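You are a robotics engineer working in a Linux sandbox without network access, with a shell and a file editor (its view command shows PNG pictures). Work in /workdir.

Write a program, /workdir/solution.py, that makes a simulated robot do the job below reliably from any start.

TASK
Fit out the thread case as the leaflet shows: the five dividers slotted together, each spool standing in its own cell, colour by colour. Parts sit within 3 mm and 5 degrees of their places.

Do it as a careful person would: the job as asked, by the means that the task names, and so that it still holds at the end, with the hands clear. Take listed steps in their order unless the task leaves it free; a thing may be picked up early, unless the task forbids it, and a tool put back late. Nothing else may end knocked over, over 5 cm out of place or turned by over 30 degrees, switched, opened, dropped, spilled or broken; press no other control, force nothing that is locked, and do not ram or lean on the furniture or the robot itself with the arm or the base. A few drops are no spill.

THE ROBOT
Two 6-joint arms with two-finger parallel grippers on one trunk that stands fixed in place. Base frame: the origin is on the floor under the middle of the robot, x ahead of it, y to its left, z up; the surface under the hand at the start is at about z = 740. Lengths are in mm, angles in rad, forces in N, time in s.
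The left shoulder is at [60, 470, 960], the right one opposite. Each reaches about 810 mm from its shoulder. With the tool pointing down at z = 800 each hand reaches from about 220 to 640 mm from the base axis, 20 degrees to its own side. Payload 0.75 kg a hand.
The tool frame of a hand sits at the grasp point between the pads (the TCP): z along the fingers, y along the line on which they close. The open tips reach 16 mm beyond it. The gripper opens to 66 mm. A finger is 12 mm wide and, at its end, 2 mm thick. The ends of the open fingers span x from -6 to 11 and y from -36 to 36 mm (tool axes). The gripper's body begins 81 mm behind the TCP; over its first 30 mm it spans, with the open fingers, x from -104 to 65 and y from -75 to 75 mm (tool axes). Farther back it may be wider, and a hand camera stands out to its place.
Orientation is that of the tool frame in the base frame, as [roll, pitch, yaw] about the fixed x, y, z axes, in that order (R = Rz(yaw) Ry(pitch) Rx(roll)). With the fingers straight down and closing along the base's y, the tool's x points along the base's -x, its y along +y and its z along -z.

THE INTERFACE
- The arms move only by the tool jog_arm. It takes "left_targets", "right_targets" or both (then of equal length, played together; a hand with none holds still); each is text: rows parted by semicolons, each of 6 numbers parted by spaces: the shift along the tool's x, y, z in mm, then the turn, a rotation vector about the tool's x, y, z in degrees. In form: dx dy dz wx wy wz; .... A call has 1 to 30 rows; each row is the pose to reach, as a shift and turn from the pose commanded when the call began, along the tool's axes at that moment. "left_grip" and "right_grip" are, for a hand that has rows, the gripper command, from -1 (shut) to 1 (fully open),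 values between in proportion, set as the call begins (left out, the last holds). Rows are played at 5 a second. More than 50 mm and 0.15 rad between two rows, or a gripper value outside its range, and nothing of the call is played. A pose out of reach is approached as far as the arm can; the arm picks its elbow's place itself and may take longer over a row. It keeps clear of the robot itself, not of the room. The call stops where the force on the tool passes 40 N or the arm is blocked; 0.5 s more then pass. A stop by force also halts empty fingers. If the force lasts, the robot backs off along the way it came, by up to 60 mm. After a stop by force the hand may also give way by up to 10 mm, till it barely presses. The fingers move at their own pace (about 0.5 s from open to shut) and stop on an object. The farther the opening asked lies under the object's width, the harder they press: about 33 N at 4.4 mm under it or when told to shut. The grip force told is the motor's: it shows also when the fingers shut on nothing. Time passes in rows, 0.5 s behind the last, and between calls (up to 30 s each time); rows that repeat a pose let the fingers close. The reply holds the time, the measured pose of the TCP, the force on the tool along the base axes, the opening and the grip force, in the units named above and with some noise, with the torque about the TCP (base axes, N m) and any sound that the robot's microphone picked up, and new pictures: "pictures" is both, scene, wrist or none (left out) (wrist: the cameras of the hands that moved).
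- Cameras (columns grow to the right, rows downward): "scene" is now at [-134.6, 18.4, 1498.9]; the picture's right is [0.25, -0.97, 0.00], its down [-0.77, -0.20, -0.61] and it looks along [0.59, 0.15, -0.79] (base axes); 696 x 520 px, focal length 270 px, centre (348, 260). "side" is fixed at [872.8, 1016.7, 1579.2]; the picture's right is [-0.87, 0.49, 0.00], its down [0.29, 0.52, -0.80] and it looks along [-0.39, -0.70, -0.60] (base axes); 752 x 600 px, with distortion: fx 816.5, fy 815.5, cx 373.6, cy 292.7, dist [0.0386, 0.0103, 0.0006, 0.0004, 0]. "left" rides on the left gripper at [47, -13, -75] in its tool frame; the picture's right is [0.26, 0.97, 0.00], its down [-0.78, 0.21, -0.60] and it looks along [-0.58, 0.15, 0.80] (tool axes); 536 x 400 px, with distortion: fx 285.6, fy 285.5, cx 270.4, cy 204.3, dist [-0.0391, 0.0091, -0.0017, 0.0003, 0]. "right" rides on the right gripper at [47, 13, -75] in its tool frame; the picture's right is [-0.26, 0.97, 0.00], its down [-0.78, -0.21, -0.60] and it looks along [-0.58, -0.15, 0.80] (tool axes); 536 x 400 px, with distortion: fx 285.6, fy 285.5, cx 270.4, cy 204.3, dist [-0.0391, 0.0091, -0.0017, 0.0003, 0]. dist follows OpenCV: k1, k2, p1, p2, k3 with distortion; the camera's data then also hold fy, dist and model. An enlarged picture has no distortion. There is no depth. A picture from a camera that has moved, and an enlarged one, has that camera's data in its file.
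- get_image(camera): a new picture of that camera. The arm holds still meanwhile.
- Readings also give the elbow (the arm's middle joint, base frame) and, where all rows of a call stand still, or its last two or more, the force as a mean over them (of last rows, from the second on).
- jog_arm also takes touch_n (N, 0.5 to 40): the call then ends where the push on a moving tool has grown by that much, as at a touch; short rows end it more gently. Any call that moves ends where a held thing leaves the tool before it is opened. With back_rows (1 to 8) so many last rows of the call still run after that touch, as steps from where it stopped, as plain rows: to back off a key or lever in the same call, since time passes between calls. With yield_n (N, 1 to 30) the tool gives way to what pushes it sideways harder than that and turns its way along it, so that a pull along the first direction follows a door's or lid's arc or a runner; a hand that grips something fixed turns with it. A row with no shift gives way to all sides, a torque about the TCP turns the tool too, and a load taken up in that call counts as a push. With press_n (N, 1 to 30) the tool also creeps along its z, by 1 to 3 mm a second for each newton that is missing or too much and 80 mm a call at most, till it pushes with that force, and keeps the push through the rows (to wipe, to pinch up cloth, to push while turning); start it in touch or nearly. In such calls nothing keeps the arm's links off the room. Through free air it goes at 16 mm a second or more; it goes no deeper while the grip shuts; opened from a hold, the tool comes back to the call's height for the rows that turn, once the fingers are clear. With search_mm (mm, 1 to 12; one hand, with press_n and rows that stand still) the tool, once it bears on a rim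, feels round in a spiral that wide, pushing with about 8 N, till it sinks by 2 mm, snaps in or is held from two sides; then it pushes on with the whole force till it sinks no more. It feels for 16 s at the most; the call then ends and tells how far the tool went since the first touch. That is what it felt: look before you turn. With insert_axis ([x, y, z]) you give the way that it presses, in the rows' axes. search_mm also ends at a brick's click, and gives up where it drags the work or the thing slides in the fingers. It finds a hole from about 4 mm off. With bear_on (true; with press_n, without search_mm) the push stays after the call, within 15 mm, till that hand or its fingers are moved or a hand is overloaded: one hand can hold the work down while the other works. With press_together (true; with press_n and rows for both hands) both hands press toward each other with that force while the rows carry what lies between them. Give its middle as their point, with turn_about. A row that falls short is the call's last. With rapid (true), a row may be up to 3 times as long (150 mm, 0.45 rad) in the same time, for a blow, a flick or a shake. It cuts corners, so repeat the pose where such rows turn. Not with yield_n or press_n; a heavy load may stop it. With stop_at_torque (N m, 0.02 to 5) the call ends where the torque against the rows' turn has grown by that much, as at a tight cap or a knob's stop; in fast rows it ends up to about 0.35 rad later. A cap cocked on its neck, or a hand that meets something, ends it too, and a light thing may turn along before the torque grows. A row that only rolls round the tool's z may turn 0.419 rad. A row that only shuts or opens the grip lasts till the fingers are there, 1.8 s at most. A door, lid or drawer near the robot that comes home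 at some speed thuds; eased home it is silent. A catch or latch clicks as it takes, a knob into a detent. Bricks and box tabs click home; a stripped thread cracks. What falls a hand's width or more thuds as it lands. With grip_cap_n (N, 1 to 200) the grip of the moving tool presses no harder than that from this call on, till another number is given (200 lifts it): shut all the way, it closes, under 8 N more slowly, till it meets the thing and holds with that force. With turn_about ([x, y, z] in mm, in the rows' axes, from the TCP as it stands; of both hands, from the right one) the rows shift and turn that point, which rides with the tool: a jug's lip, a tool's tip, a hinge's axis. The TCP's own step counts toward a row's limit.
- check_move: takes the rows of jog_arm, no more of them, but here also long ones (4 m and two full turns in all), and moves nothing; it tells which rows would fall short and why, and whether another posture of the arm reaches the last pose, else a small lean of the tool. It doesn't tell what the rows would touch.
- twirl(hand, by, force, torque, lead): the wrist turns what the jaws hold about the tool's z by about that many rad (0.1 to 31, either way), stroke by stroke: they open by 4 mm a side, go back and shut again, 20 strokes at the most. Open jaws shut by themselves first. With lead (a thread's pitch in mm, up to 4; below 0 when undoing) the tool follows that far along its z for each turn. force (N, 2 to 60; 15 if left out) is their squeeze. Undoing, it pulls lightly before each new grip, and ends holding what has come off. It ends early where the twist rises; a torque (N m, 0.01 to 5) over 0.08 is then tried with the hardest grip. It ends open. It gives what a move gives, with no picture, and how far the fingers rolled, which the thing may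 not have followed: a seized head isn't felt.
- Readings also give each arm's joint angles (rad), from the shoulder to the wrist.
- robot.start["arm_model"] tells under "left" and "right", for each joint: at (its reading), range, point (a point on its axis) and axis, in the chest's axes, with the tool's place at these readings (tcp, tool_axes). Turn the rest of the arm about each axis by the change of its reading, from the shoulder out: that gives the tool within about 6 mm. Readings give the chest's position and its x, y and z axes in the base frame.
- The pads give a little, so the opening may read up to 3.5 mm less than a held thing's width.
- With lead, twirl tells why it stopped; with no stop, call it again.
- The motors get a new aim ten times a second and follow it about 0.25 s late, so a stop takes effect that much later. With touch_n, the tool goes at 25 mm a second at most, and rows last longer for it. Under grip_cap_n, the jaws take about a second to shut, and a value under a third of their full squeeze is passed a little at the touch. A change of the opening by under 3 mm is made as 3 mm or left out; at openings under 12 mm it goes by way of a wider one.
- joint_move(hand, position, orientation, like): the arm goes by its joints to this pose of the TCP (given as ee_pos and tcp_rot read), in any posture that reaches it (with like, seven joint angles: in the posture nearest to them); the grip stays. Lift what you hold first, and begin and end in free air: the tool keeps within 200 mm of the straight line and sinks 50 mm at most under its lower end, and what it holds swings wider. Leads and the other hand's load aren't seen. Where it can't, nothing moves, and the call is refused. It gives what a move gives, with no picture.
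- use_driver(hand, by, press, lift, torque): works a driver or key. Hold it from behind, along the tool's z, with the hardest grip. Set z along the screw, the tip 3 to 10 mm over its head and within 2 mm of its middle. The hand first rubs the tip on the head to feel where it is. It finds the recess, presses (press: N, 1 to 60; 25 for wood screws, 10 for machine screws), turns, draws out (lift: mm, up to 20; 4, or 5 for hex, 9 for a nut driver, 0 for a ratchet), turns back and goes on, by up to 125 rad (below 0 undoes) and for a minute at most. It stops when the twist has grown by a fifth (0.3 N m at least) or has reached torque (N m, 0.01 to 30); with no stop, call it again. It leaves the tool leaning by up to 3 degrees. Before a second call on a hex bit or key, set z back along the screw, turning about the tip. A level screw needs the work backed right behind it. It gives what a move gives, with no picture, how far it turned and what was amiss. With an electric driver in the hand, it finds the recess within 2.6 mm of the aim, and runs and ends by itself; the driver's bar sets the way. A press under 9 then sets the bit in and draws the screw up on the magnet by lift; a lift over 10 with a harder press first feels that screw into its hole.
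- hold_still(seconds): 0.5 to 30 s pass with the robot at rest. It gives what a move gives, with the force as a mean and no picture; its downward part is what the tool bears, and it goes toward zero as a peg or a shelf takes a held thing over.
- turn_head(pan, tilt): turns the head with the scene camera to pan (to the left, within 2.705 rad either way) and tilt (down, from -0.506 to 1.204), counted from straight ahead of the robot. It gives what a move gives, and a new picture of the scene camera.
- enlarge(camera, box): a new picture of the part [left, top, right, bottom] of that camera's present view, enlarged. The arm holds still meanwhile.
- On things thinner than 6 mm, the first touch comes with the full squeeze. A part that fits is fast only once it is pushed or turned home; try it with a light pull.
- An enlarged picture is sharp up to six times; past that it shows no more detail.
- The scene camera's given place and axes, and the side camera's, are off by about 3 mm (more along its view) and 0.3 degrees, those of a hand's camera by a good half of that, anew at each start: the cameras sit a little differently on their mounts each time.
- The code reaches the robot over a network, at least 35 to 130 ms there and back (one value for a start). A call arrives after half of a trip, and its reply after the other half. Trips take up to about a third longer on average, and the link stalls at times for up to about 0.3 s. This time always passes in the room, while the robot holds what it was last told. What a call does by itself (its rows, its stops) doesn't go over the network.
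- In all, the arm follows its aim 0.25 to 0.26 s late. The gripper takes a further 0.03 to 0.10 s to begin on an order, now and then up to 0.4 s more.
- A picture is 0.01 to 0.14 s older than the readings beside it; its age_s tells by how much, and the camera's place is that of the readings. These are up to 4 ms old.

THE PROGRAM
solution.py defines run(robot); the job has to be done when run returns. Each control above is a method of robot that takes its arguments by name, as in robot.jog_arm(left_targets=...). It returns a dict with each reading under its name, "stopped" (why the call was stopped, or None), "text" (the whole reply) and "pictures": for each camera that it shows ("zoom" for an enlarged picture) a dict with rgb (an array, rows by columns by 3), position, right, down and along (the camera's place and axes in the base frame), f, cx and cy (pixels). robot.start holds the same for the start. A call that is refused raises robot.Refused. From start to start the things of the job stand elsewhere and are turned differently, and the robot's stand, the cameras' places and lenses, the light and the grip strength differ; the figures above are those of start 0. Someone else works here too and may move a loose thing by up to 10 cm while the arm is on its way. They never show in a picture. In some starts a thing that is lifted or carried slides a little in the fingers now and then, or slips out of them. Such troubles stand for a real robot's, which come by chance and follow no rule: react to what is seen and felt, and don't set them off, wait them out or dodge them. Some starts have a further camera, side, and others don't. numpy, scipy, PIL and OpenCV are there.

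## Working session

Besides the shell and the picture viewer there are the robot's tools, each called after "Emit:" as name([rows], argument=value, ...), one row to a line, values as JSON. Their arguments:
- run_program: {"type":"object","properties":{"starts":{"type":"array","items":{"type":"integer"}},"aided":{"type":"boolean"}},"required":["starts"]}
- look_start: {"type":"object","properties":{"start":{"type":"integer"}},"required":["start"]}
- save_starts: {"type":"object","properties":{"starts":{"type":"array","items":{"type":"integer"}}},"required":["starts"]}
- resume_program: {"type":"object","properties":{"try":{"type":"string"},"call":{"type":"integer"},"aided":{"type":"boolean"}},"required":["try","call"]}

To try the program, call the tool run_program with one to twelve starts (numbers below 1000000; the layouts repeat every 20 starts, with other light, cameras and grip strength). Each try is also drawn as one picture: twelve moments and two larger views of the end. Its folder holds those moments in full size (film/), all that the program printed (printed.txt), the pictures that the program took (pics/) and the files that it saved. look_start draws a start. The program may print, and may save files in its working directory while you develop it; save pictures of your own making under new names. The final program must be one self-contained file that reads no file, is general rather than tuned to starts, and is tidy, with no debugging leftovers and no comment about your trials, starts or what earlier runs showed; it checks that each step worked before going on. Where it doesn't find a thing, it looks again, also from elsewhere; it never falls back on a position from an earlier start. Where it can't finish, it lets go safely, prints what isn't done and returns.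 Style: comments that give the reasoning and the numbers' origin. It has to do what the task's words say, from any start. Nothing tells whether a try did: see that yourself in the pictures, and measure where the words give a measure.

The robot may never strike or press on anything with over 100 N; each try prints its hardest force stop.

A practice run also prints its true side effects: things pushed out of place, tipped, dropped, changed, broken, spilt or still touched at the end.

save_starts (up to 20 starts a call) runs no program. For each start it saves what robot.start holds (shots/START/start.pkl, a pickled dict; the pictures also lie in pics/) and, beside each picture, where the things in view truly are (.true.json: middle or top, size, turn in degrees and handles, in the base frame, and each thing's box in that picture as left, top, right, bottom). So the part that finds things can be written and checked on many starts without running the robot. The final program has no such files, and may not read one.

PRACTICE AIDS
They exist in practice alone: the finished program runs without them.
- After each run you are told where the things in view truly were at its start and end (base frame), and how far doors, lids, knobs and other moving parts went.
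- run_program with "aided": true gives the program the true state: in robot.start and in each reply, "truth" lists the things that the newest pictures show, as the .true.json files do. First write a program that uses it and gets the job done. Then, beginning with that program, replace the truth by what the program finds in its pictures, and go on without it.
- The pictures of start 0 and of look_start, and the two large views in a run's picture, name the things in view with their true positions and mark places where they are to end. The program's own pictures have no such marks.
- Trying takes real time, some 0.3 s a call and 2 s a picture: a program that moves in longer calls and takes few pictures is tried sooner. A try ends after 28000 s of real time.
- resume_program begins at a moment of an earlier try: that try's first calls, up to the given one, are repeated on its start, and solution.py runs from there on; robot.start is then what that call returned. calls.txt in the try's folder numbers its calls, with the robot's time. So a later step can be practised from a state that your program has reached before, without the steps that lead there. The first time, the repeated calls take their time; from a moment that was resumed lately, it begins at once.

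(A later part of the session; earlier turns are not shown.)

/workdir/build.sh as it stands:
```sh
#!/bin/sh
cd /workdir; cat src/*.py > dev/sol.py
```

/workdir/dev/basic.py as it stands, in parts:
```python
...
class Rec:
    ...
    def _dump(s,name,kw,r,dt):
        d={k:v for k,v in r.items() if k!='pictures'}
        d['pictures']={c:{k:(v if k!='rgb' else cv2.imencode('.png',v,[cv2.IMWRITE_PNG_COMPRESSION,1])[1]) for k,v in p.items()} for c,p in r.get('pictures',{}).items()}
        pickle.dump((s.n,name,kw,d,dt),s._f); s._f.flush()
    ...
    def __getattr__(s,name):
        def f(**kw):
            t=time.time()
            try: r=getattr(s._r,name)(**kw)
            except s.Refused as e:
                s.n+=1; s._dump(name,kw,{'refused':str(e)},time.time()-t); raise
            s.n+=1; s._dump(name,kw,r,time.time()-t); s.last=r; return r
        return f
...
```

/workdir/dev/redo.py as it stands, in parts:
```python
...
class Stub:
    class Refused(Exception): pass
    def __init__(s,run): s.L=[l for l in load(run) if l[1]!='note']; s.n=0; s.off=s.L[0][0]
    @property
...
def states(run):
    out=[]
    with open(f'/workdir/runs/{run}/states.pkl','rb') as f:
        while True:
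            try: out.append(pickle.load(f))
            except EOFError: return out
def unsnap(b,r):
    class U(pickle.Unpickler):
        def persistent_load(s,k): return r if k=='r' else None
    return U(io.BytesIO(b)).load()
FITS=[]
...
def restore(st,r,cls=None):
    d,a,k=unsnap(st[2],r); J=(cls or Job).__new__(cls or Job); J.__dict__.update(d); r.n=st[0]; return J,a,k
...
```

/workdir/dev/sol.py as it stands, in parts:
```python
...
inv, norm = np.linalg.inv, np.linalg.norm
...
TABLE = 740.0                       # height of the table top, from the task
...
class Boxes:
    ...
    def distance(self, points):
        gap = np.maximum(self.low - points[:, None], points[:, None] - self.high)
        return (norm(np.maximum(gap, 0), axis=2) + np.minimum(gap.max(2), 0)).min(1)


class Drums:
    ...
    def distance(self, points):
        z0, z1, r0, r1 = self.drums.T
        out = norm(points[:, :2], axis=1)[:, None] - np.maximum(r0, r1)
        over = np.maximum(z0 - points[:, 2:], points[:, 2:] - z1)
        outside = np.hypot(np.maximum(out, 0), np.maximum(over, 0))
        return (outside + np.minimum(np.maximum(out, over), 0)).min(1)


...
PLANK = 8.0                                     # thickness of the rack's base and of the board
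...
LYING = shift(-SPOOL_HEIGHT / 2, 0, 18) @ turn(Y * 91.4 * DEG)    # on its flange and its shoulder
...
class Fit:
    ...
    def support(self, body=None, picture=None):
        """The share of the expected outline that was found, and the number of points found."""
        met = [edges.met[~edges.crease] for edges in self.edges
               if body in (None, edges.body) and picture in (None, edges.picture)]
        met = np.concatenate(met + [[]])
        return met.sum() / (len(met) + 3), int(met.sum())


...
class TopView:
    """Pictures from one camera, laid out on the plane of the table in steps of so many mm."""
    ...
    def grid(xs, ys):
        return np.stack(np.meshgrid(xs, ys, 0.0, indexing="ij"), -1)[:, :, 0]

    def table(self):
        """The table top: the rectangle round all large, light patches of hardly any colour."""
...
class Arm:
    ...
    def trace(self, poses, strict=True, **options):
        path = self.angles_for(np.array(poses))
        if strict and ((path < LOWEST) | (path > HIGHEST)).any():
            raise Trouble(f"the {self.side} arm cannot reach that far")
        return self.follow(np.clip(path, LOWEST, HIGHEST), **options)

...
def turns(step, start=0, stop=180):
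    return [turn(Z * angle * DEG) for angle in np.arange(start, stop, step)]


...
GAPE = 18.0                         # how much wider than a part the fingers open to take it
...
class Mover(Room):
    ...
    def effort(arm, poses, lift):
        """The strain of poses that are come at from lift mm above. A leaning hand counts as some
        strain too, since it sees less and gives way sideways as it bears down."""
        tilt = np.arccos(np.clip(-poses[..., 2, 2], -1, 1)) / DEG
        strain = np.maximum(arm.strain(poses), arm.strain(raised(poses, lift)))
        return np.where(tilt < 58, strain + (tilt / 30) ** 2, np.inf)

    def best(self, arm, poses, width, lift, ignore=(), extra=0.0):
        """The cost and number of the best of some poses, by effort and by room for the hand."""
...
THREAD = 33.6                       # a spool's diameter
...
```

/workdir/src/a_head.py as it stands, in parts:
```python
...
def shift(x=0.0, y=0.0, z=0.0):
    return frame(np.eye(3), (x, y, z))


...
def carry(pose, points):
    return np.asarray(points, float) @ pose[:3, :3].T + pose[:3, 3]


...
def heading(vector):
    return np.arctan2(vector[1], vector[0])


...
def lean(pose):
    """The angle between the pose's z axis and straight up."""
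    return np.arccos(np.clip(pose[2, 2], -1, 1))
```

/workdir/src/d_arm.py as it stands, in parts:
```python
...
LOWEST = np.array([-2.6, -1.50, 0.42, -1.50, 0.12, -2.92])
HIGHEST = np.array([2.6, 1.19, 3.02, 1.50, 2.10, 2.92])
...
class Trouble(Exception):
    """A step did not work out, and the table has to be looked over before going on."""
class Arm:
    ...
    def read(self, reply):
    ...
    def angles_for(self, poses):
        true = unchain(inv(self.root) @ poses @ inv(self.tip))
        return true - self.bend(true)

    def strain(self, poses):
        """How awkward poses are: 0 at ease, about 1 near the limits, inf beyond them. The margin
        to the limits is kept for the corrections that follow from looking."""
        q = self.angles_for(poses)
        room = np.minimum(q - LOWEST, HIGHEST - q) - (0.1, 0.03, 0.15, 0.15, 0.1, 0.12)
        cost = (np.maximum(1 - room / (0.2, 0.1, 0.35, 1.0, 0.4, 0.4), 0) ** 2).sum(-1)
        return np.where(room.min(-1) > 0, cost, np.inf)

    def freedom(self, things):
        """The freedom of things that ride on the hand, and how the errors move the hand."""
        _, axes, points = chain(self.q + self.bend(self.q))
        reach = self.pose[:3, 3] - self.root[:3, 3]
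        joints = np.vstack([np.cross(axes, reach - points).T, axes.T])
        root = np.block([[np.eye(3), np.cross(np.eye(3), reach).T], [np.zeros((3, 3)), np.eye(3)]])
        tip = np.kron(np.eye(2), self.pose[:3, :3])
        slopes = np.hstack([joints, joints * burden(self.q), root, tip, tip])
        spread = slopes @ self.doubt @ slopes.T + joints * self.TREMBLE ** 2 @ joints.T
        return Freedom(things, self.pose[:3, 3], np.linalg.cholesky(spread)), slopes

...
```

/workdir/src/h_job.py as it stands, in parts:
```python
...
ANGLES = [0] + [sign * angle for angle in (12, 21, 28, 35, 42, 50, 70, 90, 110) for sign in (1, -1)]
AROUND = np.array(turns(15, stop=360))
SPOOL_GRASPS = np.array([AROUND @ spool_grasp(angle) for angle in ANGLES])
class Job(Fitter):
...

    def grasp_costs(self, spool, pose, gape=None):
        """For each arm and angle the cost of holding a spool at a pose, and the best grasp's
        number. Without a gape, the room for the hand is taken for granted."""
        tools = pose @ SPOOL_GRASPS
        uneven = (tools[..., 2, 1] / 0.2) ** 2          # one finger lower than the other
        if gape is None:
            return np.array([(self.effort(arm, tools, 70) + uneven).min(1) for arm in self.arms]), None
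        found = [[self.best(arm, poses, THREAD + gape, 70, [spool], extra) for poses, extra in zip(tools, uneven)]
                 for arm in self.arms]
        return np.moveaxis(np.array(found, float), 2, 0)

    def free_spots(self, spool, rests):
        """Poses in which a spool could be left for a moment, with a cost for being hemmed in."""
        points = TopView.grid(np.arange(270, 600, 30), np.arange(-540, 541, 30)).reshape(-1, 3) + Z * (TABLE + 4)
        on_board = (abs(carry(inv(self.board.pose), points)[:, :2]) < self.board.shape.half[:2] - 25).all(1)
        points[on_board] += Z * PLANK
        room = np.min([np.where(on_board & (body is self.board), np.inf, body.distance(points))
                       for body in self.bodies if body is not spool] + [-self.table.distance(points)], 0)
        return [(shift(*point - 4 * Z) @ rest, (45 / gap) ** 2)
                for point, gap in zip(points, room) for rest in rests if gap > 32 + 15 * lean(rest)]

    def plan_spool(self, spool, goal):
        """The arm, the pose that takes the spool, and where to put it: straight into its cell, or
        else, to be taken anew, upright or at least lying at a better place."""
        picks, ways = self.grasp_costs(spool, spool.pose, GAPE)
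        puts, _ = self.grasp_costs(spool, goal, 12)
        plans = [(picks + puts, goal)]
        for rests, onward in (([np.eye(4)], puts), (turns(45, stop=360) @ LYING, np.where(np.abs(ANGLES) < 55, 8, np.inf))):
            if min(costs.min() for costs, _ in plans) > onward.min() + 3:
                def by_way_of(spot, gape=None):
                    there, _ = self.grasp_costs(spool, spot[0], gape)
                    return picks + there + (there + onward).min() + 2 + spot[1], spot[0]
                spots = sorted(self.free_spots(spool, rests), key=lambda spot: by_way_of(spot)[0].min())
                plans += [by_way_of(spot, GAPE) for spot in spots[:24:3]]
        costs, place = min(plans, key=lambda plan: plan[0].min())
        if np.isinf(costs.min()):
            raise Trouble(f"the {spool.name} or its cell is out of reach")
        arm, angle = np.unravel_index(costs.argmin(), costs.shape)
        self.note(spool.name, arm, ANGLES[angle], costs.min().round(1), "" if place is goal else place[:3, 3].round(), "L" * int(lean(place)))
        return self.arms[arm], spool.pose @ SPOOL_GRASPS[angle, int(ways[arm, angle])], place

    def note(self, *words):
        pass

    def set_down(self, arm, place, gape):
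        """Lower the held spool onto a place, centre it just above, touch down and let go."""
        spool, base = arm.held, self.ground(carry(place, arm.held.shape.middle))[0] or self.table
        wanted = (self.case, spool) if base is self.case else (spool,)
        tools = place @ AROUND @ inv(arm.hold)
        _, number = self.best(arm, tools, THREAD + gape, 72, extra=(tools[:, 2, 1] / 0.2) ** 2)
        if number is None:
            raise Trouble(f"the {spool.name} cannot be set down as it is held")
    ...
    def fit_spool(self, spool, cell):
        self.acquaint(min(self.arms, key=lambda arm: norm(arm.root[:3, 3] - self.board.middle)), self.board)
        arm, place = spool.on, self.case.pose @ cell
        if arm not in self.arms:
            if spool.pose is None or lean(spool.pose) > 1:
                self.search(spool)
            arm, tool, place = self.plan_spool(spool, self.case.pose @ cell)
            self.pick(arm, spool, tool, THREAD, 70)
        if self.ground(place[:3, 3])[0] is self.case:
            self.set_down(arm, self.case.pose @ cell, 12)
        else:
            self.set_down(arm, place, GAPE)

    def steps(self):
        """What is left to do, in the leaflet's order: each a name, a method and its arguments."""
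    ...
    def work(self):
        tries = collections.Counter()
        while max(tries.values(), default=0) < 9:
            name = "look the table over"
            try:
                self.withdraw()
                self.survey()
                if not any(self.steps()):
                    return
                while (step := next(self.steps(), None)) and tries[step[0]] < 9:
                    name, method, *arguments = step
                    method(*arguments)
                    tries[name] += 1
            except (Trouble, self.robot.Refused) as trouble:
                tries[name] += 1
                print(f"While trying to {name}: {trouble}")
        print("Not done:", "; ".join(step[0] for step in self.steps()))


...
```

```bash
cd /workdir && python - <<'E'
p='src/d_arm.py'; s=open(p).read()
old=s[s.index("    def strain("):s.index("    def freedom(")]
new='''    def strain(self, poses):
        """How awkward poses are: 0 at ease, 1 for each joint that is half way from there to its
        limit, and inf where too little is left for the corrections that follow from looking."""
        q = self.angles_for(poses)
        room = np.minimum((q - LOWEST) / (0.4, 0.2, 0.55, 1.0, 0.5, 0.6),
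                          (HIGHEST - q) / (0.4, 0.12, 0.3, 1.0, 0.3, 0.6))
        return np.where(room.min(-1) > 0.12, (1 / np.clip(room, 0.12, 1) - 1).sum(-1), np.inf)

'''
s=s.replace(old,new); open(p,'w').write(s)
p='src/h_job.py'; s=open(p).read()
s=s.replace('z=46 if','z=50 if')
old=s[s.index("    def grasp_costs("):s.index("    def note(")]
new='''    def free_spots(self, spool, rests):
        """Poses in which a spool could be left for a moment, each with a cost for being hemmed in."""
        points = TopView.grid(np.arange(280, 530, 35), np.arange(-455, 456, 35)).reshape(-1, 3) + Z * TABLE
        on_board = (abs(carry(inv(self.board.pose), points)[:, :2]) < self.board.shape.half[:2] - 25).all(1)
        points[on_board] += Z * PLANK
        room = np.min([np.where(on_board & (body is self.board), np.inf, body.distance(points + 4 * Z))
                       for body in self.bodies if body is not spool] + [-self.table.distance(points)], 0)
        return [(shift(*point) @ rest, (45 / gap) ** 2)
                for point, gap in zip(points, room) for rest in rests if gap > 32 + 20 * lean(rest)]

    def plan_way(self, spool, goal, spots):
        """The cheapest way to the goal, straight or by way of one of the spots; with no goal, to
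        any spot from which the spool can be stood up. The room for the hand takes long to work
        out, so that is done only for the grasps of whichever way is the cheapest so far."""
        places = np.array([spool.pose, spool.pose if goal is None else goal] + [pose for pose, _ in spots])
        tools = places[:, None, None] @ SPOOL_GRASPS
        uneven = (tools[..., 2, 1] / 0.2) ** 2          # one finger lower than the other
        costs = np.stack([(self.effort(arm, tools, 70) + uneven).min(2) for arm in self.arms], 1)
        if goal is None:
            costs[1] = np.where(np.abs(ANGLES) < 55, 0, np.inf)
        detours, checked = np.array([np.inf, 0] + [2 + cost for _, cost in spots]), {}
        while True:
            there, onward = costs[0] + costs, costs + costs[1]
            onward[1] = 0
            total = there.min((1, 2)) + onward.min((1, 2)) + detours
            place = total.argmin()
            first, second = (np.unravel_index(leg[place].argmin(), leg.shape[1:]) for leg in (there, onward))
            needed = [(0, *first), (place, *first)] + [(place, *second), (1, *second)] * int(place > 1)
            needed = [key for key in needed if key not in checked and (key[0] != 1 or goal is not None)]
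            if np.isinf(total[place]):
                return (np.inf,)
            if not needed:
                self.note(spool.name, first[0], ANGLES[first[1]], total[place].round(1), "" if place == 1 else places[place][:2, 3].round(), "L" * int(lean(places[place])))
                return total[place], self.arms[first[0]], tools[0, first[1], checked[0, *first]], places[place]
            for key in needed:
                costs[key], checked[key] = self.best(self.arms[key[1]], tools[key[::2]],
                                                     THREAD + (NARROW if key[0] == 1 else GAPE), 70,
                                                     [spool], uneven[key[::2]])

    def plan_spool(self, spool, goal):
        """The arm, the pose that takes the spool, and where to put it: straight into its cell, or
        else, to be taken anew, upright or at least lying at a better place."""
        cost, *plan = self.plan_way(spool, goal, self.free_spots(spool, [np.eye(4)]))
        if cost > 14 and lean(spool.pose) > 1:
            cost, *plan = self.plan_way(spool, None, self.free_spots(spool, turns(45, stop=360) @ LYING))
        if np.isinf(cost):
            raise Trouble(f"the {spool.name} or its cell is out of reach")
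        return plan

'''
s=s.replace(old,new).replace('np.array([np.inf, 0] +','np.array([np.inf, np.inf if goal is None else 0] +').replace('@ cell, 12)','@ cell, NARROW)').replace('AROUND = ','NARROW = 12.0                       # how far the fingers open in a cell\nAROUND = ')
s=s.replace('''print("Not done:", "; ".join(step[0] for step in self.steps()))''','''print("Not done:", next(self.steps())[0], "and all after it")''')
open(p,'w').write(s)
E
./build.sh; cd dev; (python dry.py 0 1 2 3 4 5 6 7 8 9 > /tmp/a.txt 2>&1 & python dry.py 10 11 12 13 14 15 16 17 18 19 >/tmp/b.txt 2>&1; wait); cat /tmp/a.txt /tmp/b.txt | uniq | sed -E 's/\.0\|/|/g; s/(red|ora|yel|gre|tea|blu|pur|pin|bro|whi|bla)[a-z]* ([01]) /\1\2 /g; s/(long|shor) l//g' | cut -c1-700
```

```text
== 0 [0.7, 0.7, 0.4, 0.4, 0.4]
 0 -26| 0 26| 0 0| 0 0| 0 0|red1 12 1.6|ora1 21 3.1|yel1 12 4.2 [280. -70.]|yel0 12 1.5|gre1 0 3.9 [280. -70.]|gre0 12 1.5|tea1 12 1.5|blu1 110 6.4 [ 469. -434.] L|blu1 50 9.3 [280. -70.]|blu0 12 1.5|pur1 0 3.9 [280. -70.]|pur0 12 1.5|pin1 0 3.9 [280. -70.]|pin0 12 1.5|bro1 0 1.5|whi1 12 2.1|gre1 0 4.0 [280. -70.]|gre0 12 1.6|bla1 0 4.1 [280. -70.]|bla0 12 1.8 cpu 13 sim 836
== 1 [0.7, 0.7, 0.4, 0.4, 0.4]
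 0 -26| 0 -26| 0 -0| 0 0| 0 -0|red1 28 4.5|ora1 0 4.8 [280. -35.]|ora0 0 1.4|yel1 12 5.1 [280. -35.]|yel0 0 1.4|gre1 0 4.9 [280. -35.]|gre0 0 1.5|tea1 21 2.2|blu1 21 2.4|pur1 21 2.6|pin1 21 3.3|bro1 12 1.5|whi1 -12 1.5|gre1 12 1.5|bla1 12 1.6 cpu 10 sim 646
== 2 [0.7, 0.7, 0.8, 0.4, 0.4]
 0 -26| 0 -26| 0 0| 0 0| 0 0|red1 28 3.3|ora1 21 2.3|yel1 21 2.2|gre1 12 1.5|tea1 0 4.5 [280. -70.]|tea0 12 1.6|blu0 21 3.6|pur1 21 3.6|pin1 21 2.4|bro1 0 4.5 [280. -70.]|bro0 12 1.5|whi1 0 4.3 [280. -35.]|whi0 0 1.4|gre1 0 4.3 [280. -35.]|gre0 0 1.4|bla1 0 4.3 [280. -35.]|bla0 0 1.4 cpu 11 sim 711
== 3 [inf, 0.8, 1.6, 1.7, 1.2]
case l 0 -26|DRAG [-32.   0.   0.]| 12 -26| 0 26| 0 0| 0 -0| 0 0|red1 12 1.5|ora1 21 3.3|yel1 12 4.2 [280.  70.]|yel0 0 1.4|gre1 0 4.0 [280. -35.]|gre0 0 1.4|tea1 12 1.5|blu1 90 4.7 [ 390. -455.] L|blu1 50 9.0 [280. -70.]|blu0 12 1.5|pur1 0 3.8 [280. -70.]|pur0 12 1.5|pin1 0 3.8 [280. -70.]|pin0 12 1.5|bro1 12 1.6|whi1 21 3.5|gre1 0 4.6 [280. -70.]|gre0 21 2.3|bla1 0 4.5 [280. -70.]|bla0 12 2.2 cpu 12 sim 848
== 4 [inf, inf, 7.1, inf, inf]
case r 12 26|DRAG [-193.   52.    0.]| 0 26| 0 -26| 0 -0| 0 -0| 12 0|case l 12 -26|DRAG [166. -45.   0.]|red1 0 6.7 [ 315. -140.]|red0 35 4.6|ora1 35 7.4|yel1 28 3.3|gre1 21 2.1|tea1 0 4.9 [315. -70.]|tea0 21 2.5|blu1 28 3.9|pur1 21 2.2|pin1 12 1.5|bro1 0 3.7 [315. -35.]|bro0 12 1.6|whi1 21 2.7|gre1 12 1.7|bla1 0 1.5 cpu 8 sim 711
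== 5 [0.7, 0.7, 1.7, 0.4, 0.4]
 0 26| 0 -26| 0 0| 0 0| 0 -0|red1 0 1.4|ora1 12 1.5|yel1 12 2.1|gre1 21 3.7|tea1 21 3.8|blu1 12 2.1|pur1 21 3.1|pin1 0 4.1 [280. -70.]|pin0 12 1.5|bro1 21 2.3|whi1 21 3.4|gre1 0 4.1 [280. -70.]|gre0 12 1.5|bla1 0 4.1 [280. -70.]|bla0 12 1.5 cpu 9 sim 615
== 6 [0.7, 0.7, 0.4, 0.4, 0.4]
 0 26| 0 26| 0 0| 0 0| 0 0|red1 12 1.5|ora1 12 2|yel1 21 3.8|gre1 0 5.5 [ 350. -105.]|gre0 21 2.6|tea1 0 1.4|blu1 12 1.5|pur1 21 2.4|pin1 28 4.8|bro1 0 1.4|whi1 0 1.5|gre1 12 1.8|bla1 28 4.1 cpu 8 sim 554
== 7 [5.4, inf, 6.0, inf, inf]
Not done: slot in short divider 5 and all after it
case r 0 -26|DRAG [-95.  55.   0.]| 0 26| 12 -26| 0 0| 22 0|DRAG [0. 0. 0.]|DRAG [0. 0. 0.]|DRAG [0. 0. 0.]|DRAG [0. 0. 0.]|DRAG [0. 0. 0.]|DRAG [0. 0. 0.]|DRAG [0. 0. 0.]|DRAG [0. 0. 0.]|DRAG [0. 0. 0.] cpu 6 sim 215
== 8 [inf, inf, 5.3, 4.4, 3.0]
case r 0 -26|DRAG [-110.    0.    0.]| 22 -26| 0 -26| 22 0| 12 -0| 0 0|case r 0 -26|DRAG [82.  0.  0.]|red1 0 1.4|ora1 50 9.8 [315.  35.]|ora1 12 1.5|yel1 12 2|gre1 0 3.7 [280.  35.]|gre0 12 1.5|tea1 21 2.5|blu1 12 1.5|pur1 21 2.3|pin1 0 4.6 [280.  35.]|pin0 21 2.4|bro1 0 1.4|whi1 12 1.5|gre1 21 2.4|bla1 -35 5.3 cpu 11 sim 694
== 9 [3.9, 1.4, 1.2, 4.9, inf]
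case l 0 -108|DRAG [-23.  23.   0.]| 12 26| 0 26| 0 0| 12 0| 22 52|red1 21 2.2|ora1 21 2.8|yel1 110 6.2 [ 250. -140.] L|yel1 50 10.5 [ 280. -105.]|yel0 12 2.2|gre1 0 5.2 [ 280. -105.]|gre0 21 2.4|tea1 12 1.5|blu1 12 1.5|pur1 12 1.8|pin1 21 2.3|bro1 0 1.4|whi1 0 1.4|gre1 12 1.5|bla1 50 9.0 [ 490. -280.]|bla1 12 1.5 cpu 11 sim 677
== 10 [0.7, 6.5, 2.3, 1.5, 0.7]
While trying to stand the blue spool in its cell: the blue spool or its cell is out of reach
Not done: stand the blue spool in its cell and all after it
case r 0 -26|DRAG [-9. 16.  0.]| 0 26| 0 -26| 12 0| 0 -0| 0 0|red1 12 1.5|ora1 12 1.5|yel1 0 1.4|gre1 0 1.4|tea1 90 4.7 [ 469. -476.] L|tea1 50 9.6 [ 525. -455.]|tea1 21 2.3 cpu 14 sim 559
== 11 [0.7, 1.1, 1.2, 0.4, 0.4]
 0 -26| 0 26| 0 0| 0 -0| 0 0|red1 21 2.1|ora1 12 1.7|yel1 0 1.4|gre1 0 1.4|tea1 28 4.2|blu1 12 2.1|pur1 12 1.5|pin1 0 1.4|bro1 35 5.5|whi1 21 3.1|gre1 12 2.1|bla1 12 1.5 cpu 7 sim 520
== 12 [0.7, 0.7, 0.4, 0.4, 0.4]
 0 26| 0 26| 0 -0| 0 -0| 0 0|red1 12 1.5|ora1 21 2.4|yel1 35 4.9|gre1 0 4.3 [280. -35.]|gre0 0 1.4|tea1 21 2.7|blu1 21 3.1|pur1 0 4.3 [280. -35.]|pur0 0 1.4|pin1 12 4.5 [280.  70.]|pin0 0 1.4|bro1 21 2.3|whi1 0 4.4 [280. -70.]|whi0 12 1.5|gre1 0 4.4 [280. -35.]|gre0 0 1.5|bla1 0 4.3 [280. -35.]|bla0 0 1.4 cpu 11 sim 749
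== 13 [inf, 1.7, 1.5, 2.8, inf]
While trying to stand the orange spool in its cell: the orange spool or its cell is out of reach
Not done: stand the orange spool in its cell and all after it
case r 0 26|DRAG [ 0. 32.  0.]| 12 26| 0 26| 0 0| 12 0| 12 0|red1 0 1.4 cpu 9 sim 341
== 14 [inf, inf, inf, inf, 6.9]
case l 12 78|DRAG [-78.  78.   0.]| 0 -26| 12 26| 12 0| 12 0| 0 0|case l 0 78|DRAG [ 58. -58.   0.]|red1 21 2.6|ora1 12 1.7|yel1 12 1.5|gre1 0 1.4|tea1 35 8.9|blu1 21 2.5|pur1 12 1.6|pin1 12 1.5|bro1 0 6.5 [280.  35.]|bro0 35 4.3|whi1 0 4.7 [ 280. -105.]|whi0 21 2.5|gre1 21 2.6|bla1 -50 9.2 [ 420. -385.]|bla1 12 1.8 cpu 9 sim 696
== 15 [2.4, inf, 5.2, 2.8, 1.1]
While trying to stand the orange spool in its cell: the orange spool or its cell is out of reach
Not done: stand the orange spool in its cell and all after it
case l 0 26|DRAG [-16.  28.   0.]| 0 26| 22 26| 12 0| 12 -0| 0 0|red1 12 1.5 cpu 6 sim 365
== 16 [inf, 0.7, 0.7, 0.6, 0.8]
case r 0 -78|DRAG [ -9.  16. -12.]| 0 26| 0 -26| 0 0| 0 0| 0 0|red1 0 1.4|ora1 12 1.5|yel1 12 2.2|gre1 21 4|tea1 -12 1.5|blu1 0 1.4|pur1 12 1.5|pin1 21 2.3|bro1 0 1.4|whi1 0 1.4|gre1 12 1.5|bla1 50 9.7 [ 455. -245.]|bla1 12 1.6 cpu 8 sim 585
== 17 [1.2, 0.7, 0.4, 0.4, 0.5]
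 0 26| 0 -26| 0 0| 0 0| 0 -0|red1 0 1.4|ora1 12 1.8|yel1 21 2.3|gre1 28 4.6|tea1 0 1.4|blu1 0 1.4|pur1 12 1.5|pin1 21 2.6|bro1 0 1.4|whi1 0 1.4|gre1 12 1.5|bla1 12 2.1 cpu 8 sim 532
== 18 [0.8, 1.9, 0.5, 1.5, 8.1]
case l 0 -108|DRAG [-16.  28.   0.]| 0 26| 0 26| 0 0| 0 0| 12 -0|red1 0 4.0 [280.   0.]|red0 12 1.5|ora1 0 4.0 [280.   0.]|ora0 12 1.5|yel1 110 6.2 [ 469. -434.] L|yel1 50 10.3 [ 525. -455.]|yel1 21 2.9|gre1 12 1.9|tea1 -35 7.2 [280. 140.]|tea0 0 1.4|blu1 28 3.3|pur1 21 2.1|pin1 12 1.5|bro1 0 3.8 [280.   0.]|bro0 0 1.4|whi1 21 2.4|gre1 12 1.5|bla1 0 1.4 cpu 12 sim 754
== 19 [0.7, 0.7, 1.7, 0.4, 0.4]
 0 -26| 0 26| 0 -0| 0 0| 0 0|red1 0 1.4|ora1 12 1.5|yel1 0 1.4|gre1 0 1.5|tea1 12 1.5|blu1 12 1.5|pur1 12 1.6|pin1 12 1.9|bro1 21 2.9|whi1 21 3|gre1 21 3.6|bla1 28 4.6 cpu 9 sim 543
```

```bash
cd /workdir && cat > dev/harness.py <<'E'
"""Runs the real Job with logging: trace.txt, log.pkl (calls), states.pkl (before each look/survey/step)."""
from redo import *
from basic import Rec
import traceback, builtins
def snap(o,r):
    f=io.BytesIO()
    class P(pickle.Pickler):
        def persistent_id(s,x):
            if x is r: return 'r'
            if isinstance(x,np.ndarray):
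                if x.size>100000: return 'big'
                for i,sl in enumerate(SLOTS):
                    if x is sl: return 'slot%d'%i
    P(f).dump(o); return f.getvalue()
G=types.SimpleNamespace()
def P(*a): print('[%d]'%G.r.n,*a,file=G.f,flush=True)
def f1(v): return ' '.join('%.1f'%x for x in np.ravel(v))
def rel(J,b):
    L=inv(J.case.pose)@b.pose
    if b in J.spools:
        c=min(CELLS,key=lambda c:norm((c-L)[:2,3])); L=inv(c)@L
        return 'cell(%s|%s)'%(f1(L[:3,3]),f1(L[:2,2]/DEG)) if norm(L[:2,3])<40 else 'at(%s|%.0f)'%(f1(b.middle),lean(b.pose)/DEG)
    if b in J.dividers:
        h=b.shape.half[0]; e=np.array([(h,0,-15),(-h,0,-15)])
        C=min((carry(inv(s@w)@L,e)-e-30*Z for s in SLOTS for w in BOTH_WAYS),key=lambda c:norm(c[:,:2]))
        return 'slot(%s|%s|%.1f)'%(f1(C[0]),f1(C[1]),L[2,1]/DEG) if norm(C[:,:2])<40 else ''
    return 'at(%s %.1f)'%(f1(b.pose[:2,3]),heading(b.pose[:3,0])/DEG) if b is J.case else ''
def traced(name,keep):
    def f(s,*a,**k):
        if keep: pickle.dump((G.r.n,name,snap((s.__dict__,a,k),G.r)),G.s); G.s.flush()
        if name!='look': P(name.upper(),'t=%.0f'%G.r.t,*[getattr(x,'name',getattr(x,'side','')) for x in a])
        try: return getattr(Job,name)(s,*a,**k)
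        finally:
            if name=='look' and FITS and len(FITS[-1].looks)==2:
                fit=FITS[-1]; (w,parts),(h,_)=fit.looks; arm=a[0]; sp=lambda *k:'%.0f/%d'%(100*fit.support(*k)[0],fit.support(*k)[1])
                bad=[b.name for b in parts if b not in a and sum((~e.crease).sum() for e in fit.edges if e.body is b)>25 and fit.support(b)[0]<.25]
                P('  r%.0f'%fit.reach0,'w'+sp(None,w),'m%.1f'%norm(fit.freedoms[0].moved[:3]),*[b.name[:4]+' '+sp(b,w)+' '+sp(b,h)+' '+rel(s,b) for b in a[1:]],
                  'hold(%s|%.1f)'%(f1(carry(arm.hold,arm.held.shape.middle)),np.arctan2(arm.hold[0,2],-arm.hold[2,2])/DEG) if arm.held else '',*(['BAD',bad] if bad else []))
            if name=='survey': P('  missing',[b.name for b in (*s.dividers,*s.spools) if b.pose is None],'lying',[b.name for b in s.spools if b.pose is not None and lean(b.pose)>1])
    return f
class T(Job):
    def note(s,*a): P('NOTE',*a)
for n in 'look survey fit_divider fit_spool return_case search withdraw'.split(): setattr(T,n,traced(n,True))
for n in 'take slot_in set_down drag let_go'.split(): setattr(T,n,traced(n,False))
def begin(robot):
    G.r=Rec(robot); G.f=open('trace.txt','w'); G.s=open('states.pkl','wb'); G.t=time.time(); sol.print=lambda *a:P('!!',*a)
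def go(robot,action=None):
    begin(robot)
    try: J=T(G.r); (action or T.work)(J)
    except Exception as e: P('!!',traceback.format_exc()); print(repr(e))
    P('END t=%.0f cpu %.0f real %.0f'%(G.r.t,time.process_time(),time.time()-G.t))
def resume(robot,run,call,action=None):
    begin(robot); st=[s for s in states(run) if s[0]==call and s[1]!='look'][0]
    try: J,a,k=restore(st,G.r,T); (action or (lambda J,*a:getattr(J,st[1])(*a)))(J,*a)
    except Exception as e: P('!!',traceback.format_exc()); print(repr(e))
    P('END t=%.0f cpu %.0f real %.0f'%(G.r.t,time.process_time(),time.time()-G.t))
E
python - <<'E'
p='dev/basic.py'; s=open(p).read()
s=s.replace("s.n=0\n","s.n=0; s.t=0\n",1).replace("s.last=r; return r","s.last=r; s.t=r.get('t',s.t); return r")
s=s.replace("cv2.imencode('.png',v,[cv2.IMWRITE_PNG_COMPRESSION,1])","cv2.imencode('.jpg',v,[cv2.IMWRITE_JPEG_QUALITY,95,cv2.IMWRITE_JPEG_SAMPLING_FACTOR,cv2.IMWRITE_JPEG_SAMPLING_FACTOR_444])")
open(p,'w').write(s)
p='dev/redo.py'; s=open(p).read()
s=s.replace("r if k=='r' else None","r if k=='r' else SLOTS[int(k[4])] if k[0]=='s' else None").replace("s.off=s.L[0][0]","s.off=s.L[1][0]-1")
open(p,'w').write(s)
E
grep -n "def pic" -A4 dev/basic.py; df -h /workdir | tail -1; du -sh runs runs/009_start1/*; free -m
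cat > solution.py <<'E'
import sys; sys.path.insert(0,'/workdir/dev')
from harness import go as run
E
```

```text
81:def pic(r,cam=None):
82-    p=dict(r['pictures'][cam] if cam else list(r['pictures'].values())[0])
83-    if p['rgb'].ndim<3: p['rgb']=cv2.imdecode(p['rgb'],1)
84-    return p
/dev/vda        252G  2.1G   80G   3% /
597M	runs
               total        used        free      shared  buff/cache   available
Mem:            3984         220        3852          13          72        3764
Swap:              0           0           0
```

Emit:
run_program(starts=[17,19,3,8], aided=true)

```text
start 17: the program ran to its end; ended at 171 s after 124 calls; force stops 0; side effects: none; picture: runs/010_start17/film.png
truly, at the start (base frame, mm): thread case middle [372.0, 8.0, 761.0], turned 23.0 degrees; long divider middle [391.0, 350.0, 763.0], turned -13.0 degrees; long divider middle [359.0, 210.0, 763.0], turned -13.0 degrees; short divider middle [383.0, 315.0, 763.0], turned -13.0 degrees; short divider middle [375.0, 280.0, 763.0], turned -13.0 degrees; short divider middle [367.0, 245.0, 763.0], turned -13.0 degrees; cotton spool middle [382.0, -306.0, 778.0], turned -90.0 degrees; cotton spool middle [235.0, -400.0, 778.0], turned 104.0 degrees; cotton spool middle [473.0, -210.0, 778.0], turned 74.0 degrees; cotton spool middle [314.0, -306.0, 778.0], turned -90.0 degrees; cotton spool middle [450.0, -374.0, 778.0], turned -90.0 degrees; cotton spool middle [225.0, -203.0, 778.0], turned -36.0 degrees; cotton spool middle [314.0, -374.0, 778.0], turned -90.0 degrees; cotton spool middle [460.0, -297.0, 778.0], turned 17.0 degrees; cotton spool middle [314.0, -238.0, 778.0], turned -90.0 degrees; cotton spool middle [382.0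, -238.0, 778.0], turned -90.0 degrees
truly, at the end (base frame, mm): thread case middle [372.0, 8.0, 761.0], turned 23.0 degrees; long divider middle [358.0, 40.0, 767.0], turned -157.0 degrees; long divider middle [379.0, -8.0, 767.0], turned -157.0 degrees; short divider middle [383.0, 316.0, 763.0], turned -13.0 degrees; short divider middle [375.0, 281.0, 763.0], turned -13.0 degrees; short divider middle [367.0, 246.0, 763.0], turned -13.0 degrees; cotton spool middle [382.0, -306.0, 778.0], turned -90.0 degrees; cotton spool middle [235.0, -400.0, 778.0], turned 104.0 degrees; cotton spool middle [473.0, -210.0, 778.0], turned 74.0 degrees; cotton spool middle [314.0, -306.0, 778.0], turned -90.0 degrees; cotton spool middle [450.0, -374.0, 778.0], turned -90.0 degrees; cotton spool middle [225.0, -203.0, 778.0], turned -36.0 degrees; cotton spool middle [314.0, -374.0, 778.0], turned -90.0 degrees; cotton spool middle [460.0, -297.0, 778.0], turned 17.0 degrees; cotton spool middle [314.0, -238.0, 778.0], turned -90.0 degrees; cotton spool middle [382.0, -238.0, 778.0], turned -90.0 degrees

start 19: the program ran to its end; ended at 929 s after 689 calls; force stops 0; side effects: case orange is still touched; picture: runs/010_start19/film.png
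truly, at the start (base frame, mm): thread case middle [363.0, 41.0, 761.0], turned 138.0 degrees; long divider middle [408.0, 433.0, 763.0], turned -7.0 degrees; long divider middle [390.0, 290.0, 763.0], turned -7.0 degrees; short divider middle [404.0, 398.0, 763.0], turned -7.0 degrees; short divider middle [399.0, 362.0, 763.0], turned -7.0 degrees; short divider middle [395.0, 326.0, 763.0], turned -7.0 degrees; cotton spool middle [384.0, -250.0, 778.0], turned -90.0 degrees; cotton spool middle [248.0, -318.0, 778.0], turned -90.0 degrees; cotton spool middle [455.0, -158.0, 778.0], turned 77.0 degrees; cotton spool middle [316.0, -250.0, 778.0], turned -90.0 degrees; cotton spool middle [567.0, -301.0, 770.0], turned 121.0 degrees; cotton spool middle [227.0, -176.0, 778.0], turned -169.0 degrees; cotton spool middle [316.0, -318.0, 778.0], turned -90.0 degrees; cotton spool middle [452.0, -250.0, 778.0], turned -90.0 degrees; cotton spool middle [316.0, -182.0, 778.0], turned -90.0 degrees; cotton spool middle [384.0, -182.0, 778.0], turned -90.0 degrees
truly, at the end (base frame, mm): thread case middle [353.0, 51.0, 761.0], turned 137.0 degrees; long divider middle [329.0, 25.0, 767.0], turned -43.0 degrees; long divider middle [364.0, 64.0, 767.0], turned -43.0 degrees; short divider middle [385.0, 9.0, 767.0], turned -133.0 degrees; short divider middle [308.0, 80.0, 767.0], turned 47.0 degrees; short divider middle [347.0, 45.0, 767.0], turned 47.0 degrees; cotton spool middle [370.0, -45.0, 782.0], turned 85.0 degrees; cotton spool middle [335.0, -1.0, 867.0], turned 167.0 degrees; cotton spool middle [292.0, 23.0, 782.0], turned 170.0 degrees; cotton spool middle [254.0, 59.0, 782.0], turned 47.0 degrees; cotton spool middle [405.0, -8.0, 782.0], turned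 -121.0 degrees; cotton spool middle [366.0, 28.0, 782.0], turned -76.0 degrees; cotton spool middle [327.0, 63.0, 782.0], turned 93.0 degrees; cotton spool middle [289.0, 96.0, 782.0], turned 92.0 degrees; cotton spool middle [439.0, 31.0, 782.0], turned 3.0 degrees; cotton spool middle [402.0, 65.0, 782.0], turned 48.0 degrees

start 3: the program ran to its end; ended at 192 s after 140 calls; force stops 0; side effects: case short1 is still touched; picture: runs/010_start3/film.png
truly, at the start (base frame, mm): thread case middle [492.0, 55.0, 761.0], turned 59.0 degrees; long divider middle [382.0, 391.0, 763.0], turned 0.0 degrees; long divider middle [381.0, 247.0, 763.0], turned 0.0 degrees; short divider middle [382.0, 355.0, 763.0], turned 0.0 degrees; short divider middle [382.0, 319.0, 763.0], turned 0.0 degrees; short divider middle [381.0, 283.0, 763.0], turned 0.0 degrees; cotton spool middle [484.0, -250.0, 778.0], turned -90.0 degrees; cotton spool middle [347.0, -340.0, 778.0], turned 23.0 degrees; cotton spool middle [577.0, -181.0, 778.0], turned -65.0 degrees; cotton spool middle [416.0, -250.0, 778.0], turned -90.0 degrees; cotton spool middle [552.0, -318.0, 778.0], turned -90.0 degrees; cotton spool middle [348.0, -94.0, 757.0], turned 7.0 degrees; cotton spool middle [416.0, -318.0, 778.0], turned -90.0 degrees; cotton spool middle [552.0, -250.0, 778.0], turned -90.0 degrees; cotton spool middle [416.0, -182.0, 778.0], turned -90.0 degrees; cotton spool middle [490.0, -148.0, 778.0], turned -63.0 degrees
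truly, at the end (base frame, mm): thread case middle [455.0, 58.0, 761.0], turned 60.0 degrees; long divider middle [424.0, 75.0, 767.0], turned 60.0 degrees; long divider middle [470.0, 50.0, 767.0], turned -120.0 degrees; short divider middle [382.0, 357.0, 814.0], turned 0.0 degrees; short divider middle [381.0, 321.0, 763.0], turned 0.0 degrees; short divider middle [381.0, 285.0, 763.0], turned 0.0 degrees; cotton spool middle [484.0, -250.0, 778.0], turned -90.0 degrees; cotton spool middle [347.0, -340.0, 778.0], turned 23.0 degrees; cotton spool middle [577.0, -181.0, 778.0], turned -65.0 degrees; cotton spool middle [416.0, -250.0, 778.0], turned -90.0 degrees; cotton spool middle [552.0, -318.0, 778.0], turned -90.0 degrees; cotton spool middle [348.0, -94.0, 757.0], turned 7.0 degrees; cotton spool middle [416.0, -318.0, 778.0], turned -90.0 degrees; cotton spool middle [552.0, -250.0, 778.0], turned -90.0 degrees; cotton spool middle [416.0, -182.0, 778.0], turned -90.0 degrees; cotton spool middle [490.0, -148.0, 778.0], turned -63.0 degrees

start 8: the program ran to its end; ended at 247 s after 171 calls; force stops 0; side effects: case short3 is still touched; picture: runs/010_start8/film.png
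truly, at the start (base frame, mm): thread case middle [487.0, -47.0, 761.0], turned 60.0 degrees; long divider middle [425.0, 305.0, 763.0], turned 5.0 degrees; long divider middle [437.0, 161.0, 763.0], turned 5.0 degrees; short divider middle [428.0, 269.0, 763.0], turned 5.0 degrees; short divider middle [431.0, 233.0, 763.0], turned 5.0 degrees; short divider middle [434.0, 197.0, 763.0], turned 5.0 degrees; cotton spool middle [484.0, -350.0, 778.0], turned -90.0 degrees; cotton spool middle [333.0, -503.0, 757.0], turned 4.0 degrees; cotton spool middle [542.0, -249.0, 778.0], turned -17.0 degrees; cotton spool middle [416.0, -350.0, 778.0], turned -90.0 degrees; cotton spool middle [691.0, -417.0, 770.0], turned 26.0 degrees; cotton spool middle [354.0, -275.0, 778.0], turned -128.0 degrees; cotton spool middle [411.0, -449.0, 778.0], turned 117.0 degrees; cotton spool middle [571.0, -357.0, 778.0], turned 151.0 degrees; cotton spool middle [416.0, -282.0, 778.0], turned -90.0 degrees; cotton spool middle [484.0, -282.0, 778.0], turned -90.0 degrees
truly, at the end (base frame, mm): thread case middle [406.0, -26.0, 761.0], turned 60.0 degrees; long divider middle [375.0, -9.0, 767.0], turned -120.0 degrees; long divider middle [420.0, -35.0, 767.0], turned -120.0 degrees; short divider middle [427.0, 271.0, 763.0], turned 4.0 degrees; short divider middle [430.0, 235.0, 763.0], turned 4.0 degrees; short divider middle [202.0, 751.0, 1067.0], turned 60.0 degrees; cotton spool middle [484.0, -350.0, 778.0], turned -90.0 degrees; cotton spool middle [333.0, -503.0, 757.0], turned 4.0 degrees; cotton spool middle [542.0, -249.0, 778.0], turned -17.0 degrees; cotton spool middle [416.0, -350.0, 778.0], turned -90.0 degrees; cotton spool middle [691.0, -417.0, 770.0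], turned 26.0 degrees; cotton spool middle [354.0, -275.0, 778.0], turned -128.0 degrees; cotton spool middle [411.0, -449.0, 778.0], turned 117.0 degrees; cotton spool middle [571.0, -357.0, 778.0], turned 151.0 degrees; cotton spool middle [416.0, -282.0, 778.0], turned -90.0 degrees; cotton spool middle [484.0, -282.0, 778.0], turned -90.0 degrees
```

```bash
cd /workdir/runs; for k in 17 19 3 8; do echo == $k; grep -E '!!|END' 010_start$k/trace.txt | cut -c1-150 | sed 's/While trying to//' | uniq -f1 -c; done; sed -n 1,200p 010_start17/trace.txt | cut -c1-190 | head -64 | tail -58
```

```text
== 17
      1 [95] !!  slot in long divider 2: the long divider is not right down
      8 [103] !!  slot in long divider 2: no long divider is left in the rack
      1 [124] !! Not done: slot in long divider 2 and all after it
      1 [124] END t=160 cpu 23 real 234
== 19
      8 [654] !!  stand the orange spool in its cell: the orange spool cannot be set down as it is held
      1 [689] !! Not done: stand the orange spool in its cell and all after it
      1 [689] END t=929 cpu 105 real 1111
== 3
      1 [53] !!  slot in long divider 1: the left arm was stopped (stopped in row 5 (left hand): the held thing left the tool; the commanded po
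      1 [140] !! Not done: slot in short divider 3 and all after it
      1 [140] END t=192 cpu 23 real 240
== 8
      1 [171] !! Not done: slot in short divider 3 and all after it
      1 [171] END t=247 cpu 24 real 322
[20]   r45 w92/615 m13.1 case 87/244 85/495 at(372.1 11.6 23.0) 
[23]   r11 w84/702 m4.7 rack 75/301 78/587  
[23] TAKE t=44 left long divider   
[26]   r24 w94/439 m2.5 long 97/86 95/134  
[29]   r6 w94/442 m0.3 long 97/95 95/129  
[34]   r6 w96/423 m0.5 long 96/67 93/57  hold(25.2 -0.2 10.2|0.0)
[34] SLOT_IN t=57 left 
[37]   r24 w91/254 m1.0 case 88/163 82/331 at(372.3 11.5 22.9) long 94/68 94/60 slot(-11.5 -2.5 21.4|-10.4 -1.7 43.2|-0.4) hold(25.0 -0.2 11.3|0.0)
[41]   r6 w91/231 m0.2 case 88/155 79/302 at(372.3 11.5 22.9) long 96/70 92/61 slot(-9.8 0.7 2.2|-8.6 0.7 25.0|0.3) hold(24.9 -0.1 11.8|0.2)
[47]   r6 w89/206 m0.3 case 84/132 80/286 at(373.2 11.9 23.0) long 96/70 91/53 slot(-10.3 -1.0 -5.8|-9.0 -0.1 17.5|-0.4) hold(24.8 -0.1 12.1|0.5)
[50]   r6 w91/203 m0.3 case 87/131 83/311 at(372.3 11.5 22.9) long 96/69 95/55 slot(-0.6 -1.2 -6.1|0.5 -1.6 15.6|-0.1) hold(24.7 -0.1 12.3|0.9)
[54]   r6 w89/196 m0.9 case 85/127 76/233 at(372.4 11.5 22.9) long 96/69 93/39 slot(-0.6 -1.0 -6.6|-0.6 0.8 -4.8|-0.3) hold(24.9 -0.2 11.7|1.5)
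[57]   r6 w85/126 m1.1 case 72/58 78/201 at(373.3 11.8 23.0) long 94/68 85/23 slot(-2.6 0.0 -29.2|-2.6 0.4 -28.7|0.0) hold(25.0 -0.2 11.6|1.8)
[57] LET_GO t=91 left  
[61]   r6 w89/206 m0.3 case 84/126 79/257 at(372.9 11.8 22.9) long 94/76 93/70 slot(-1.9 -0.4 -29.9|-1.9 0.3 -29.6|0.0) 
[61] FIT_DIVIDER t=95 
[61] TAKE t=95 left long divider   
[64]   r23 w88/384 m0.3 long 92/71 91/79  
[67]   r6 w87/378 m0.5 long 94/74 92/80  
[72]   r6 w82/259 m1.3 long 78/31 97/98  hold(-27.4 -0.3 11.4|0.5)
[72] SLOT_IN t=112 left 
[75]   r23 w93/299 m0.6 case 87/139 86/413 at(372.4 11.6 23.0) long 96/67 96/105 slot(-10.3 -0.0 17.1|-9.1 2.0 39.5|0.4) hold(-26.6 -0.3 12.6|0.5)
[78]   r6 w93/287 m0.2 case 86/126 84/386 at(372.4 11.6 23.0) long 96/67 96/101 slot(-10.4 -0.0 3.6|-9.2 1.5 25.7|-0.0) hold(-26.7 -0.3 13.0|0.5)
[81]   r6 w91/275 m0.3 case 80/108 84/370 at(372.4 11.5 22.9) long 96/67 97/100 slot(-8.0 0.4 -9.1|-6.9 0.7 13.0|0.1) hold(-26.8 -0.2 13.3|0.5)
[84]   r6 w92/280 m0.3 case 85/121 87/405 at(372.4 11.6 23.0) long 94/68 96/99 slot(-0.6 -0.7 -7.3|0.4 -0.7 13.5|-0.2) hold(-26.8 -0.2 13.3|0.5)
[88]   r6 w92/282 m0.4 case 82/114 84/368 at(372.9 11.6 22.8) long 96/71 94/67 slot(0.2 -0.7 -5.6|0.2 -0.3 -5.6|0.1) hold(-26.7 -0.1 13.2|0.9)
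[91]   r6 w85/214 m0.4 case 62/58 74/298 at(373.0 11.7 22.8) long 94/65 89/25 slot(-0.2 0.2 -29.4|-0.2 -0.1 -32.4|-0.1) hold(-26.5 -0.1 13.3|0.5)
[91] LET_GO t=142 left  
[95]   r6 w92/292 m0.6 case 85/138 76/345 at(373.0 11.7 22.8) long 94/66 95/56 slot(-0.1 0.4 -29.8|-0.1 0.0 -32.5|-0.0) 
[95] !! While trying to slot in long divider 2: the long divider is not right down
[95] WITHDRAW t=147
[96] LET_GO t=148 left  
[100] SURVEY t=160
[103]   missing [] lying []
[103] FIT_DIVIDER t=160 
[103] !! While trying to slot in long divider 2: no long divider is left in the rack
[103] WITHDRAW t=160
[103] SURVEY t=160
[106]   missing [] lying []
[106] FIT_DIVIDER t=160 
[106] !! While trying to slot in long divider 2: no long divider is left in the rack
[106] WITHDRAW t=160
[106] SURVEY t=160
[109]   missing [] lying []
[109] FIT_DIVIDER t=160 
[109] !! While trying to slot in long divider 2: no long divider is left in the rack
[109] WITHDRAW t=160
[109] SURVEY t=160
[112]   missing [] lying []
[112] FIT_DIVIDER t=160 
[112] !! While trying to slot in long divider 2: no long divider is left in the rack
[112] WITHDRAW t=160
[112] SURVEY t=160
[115]   missing [] lying []
[115] FIT_DIVIDER t=160 
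[115] !! While trying to slot in long divider 2: no long divider is left in the rack
[115] WITHDRAW t=160
[115] SURVEY t=160
```

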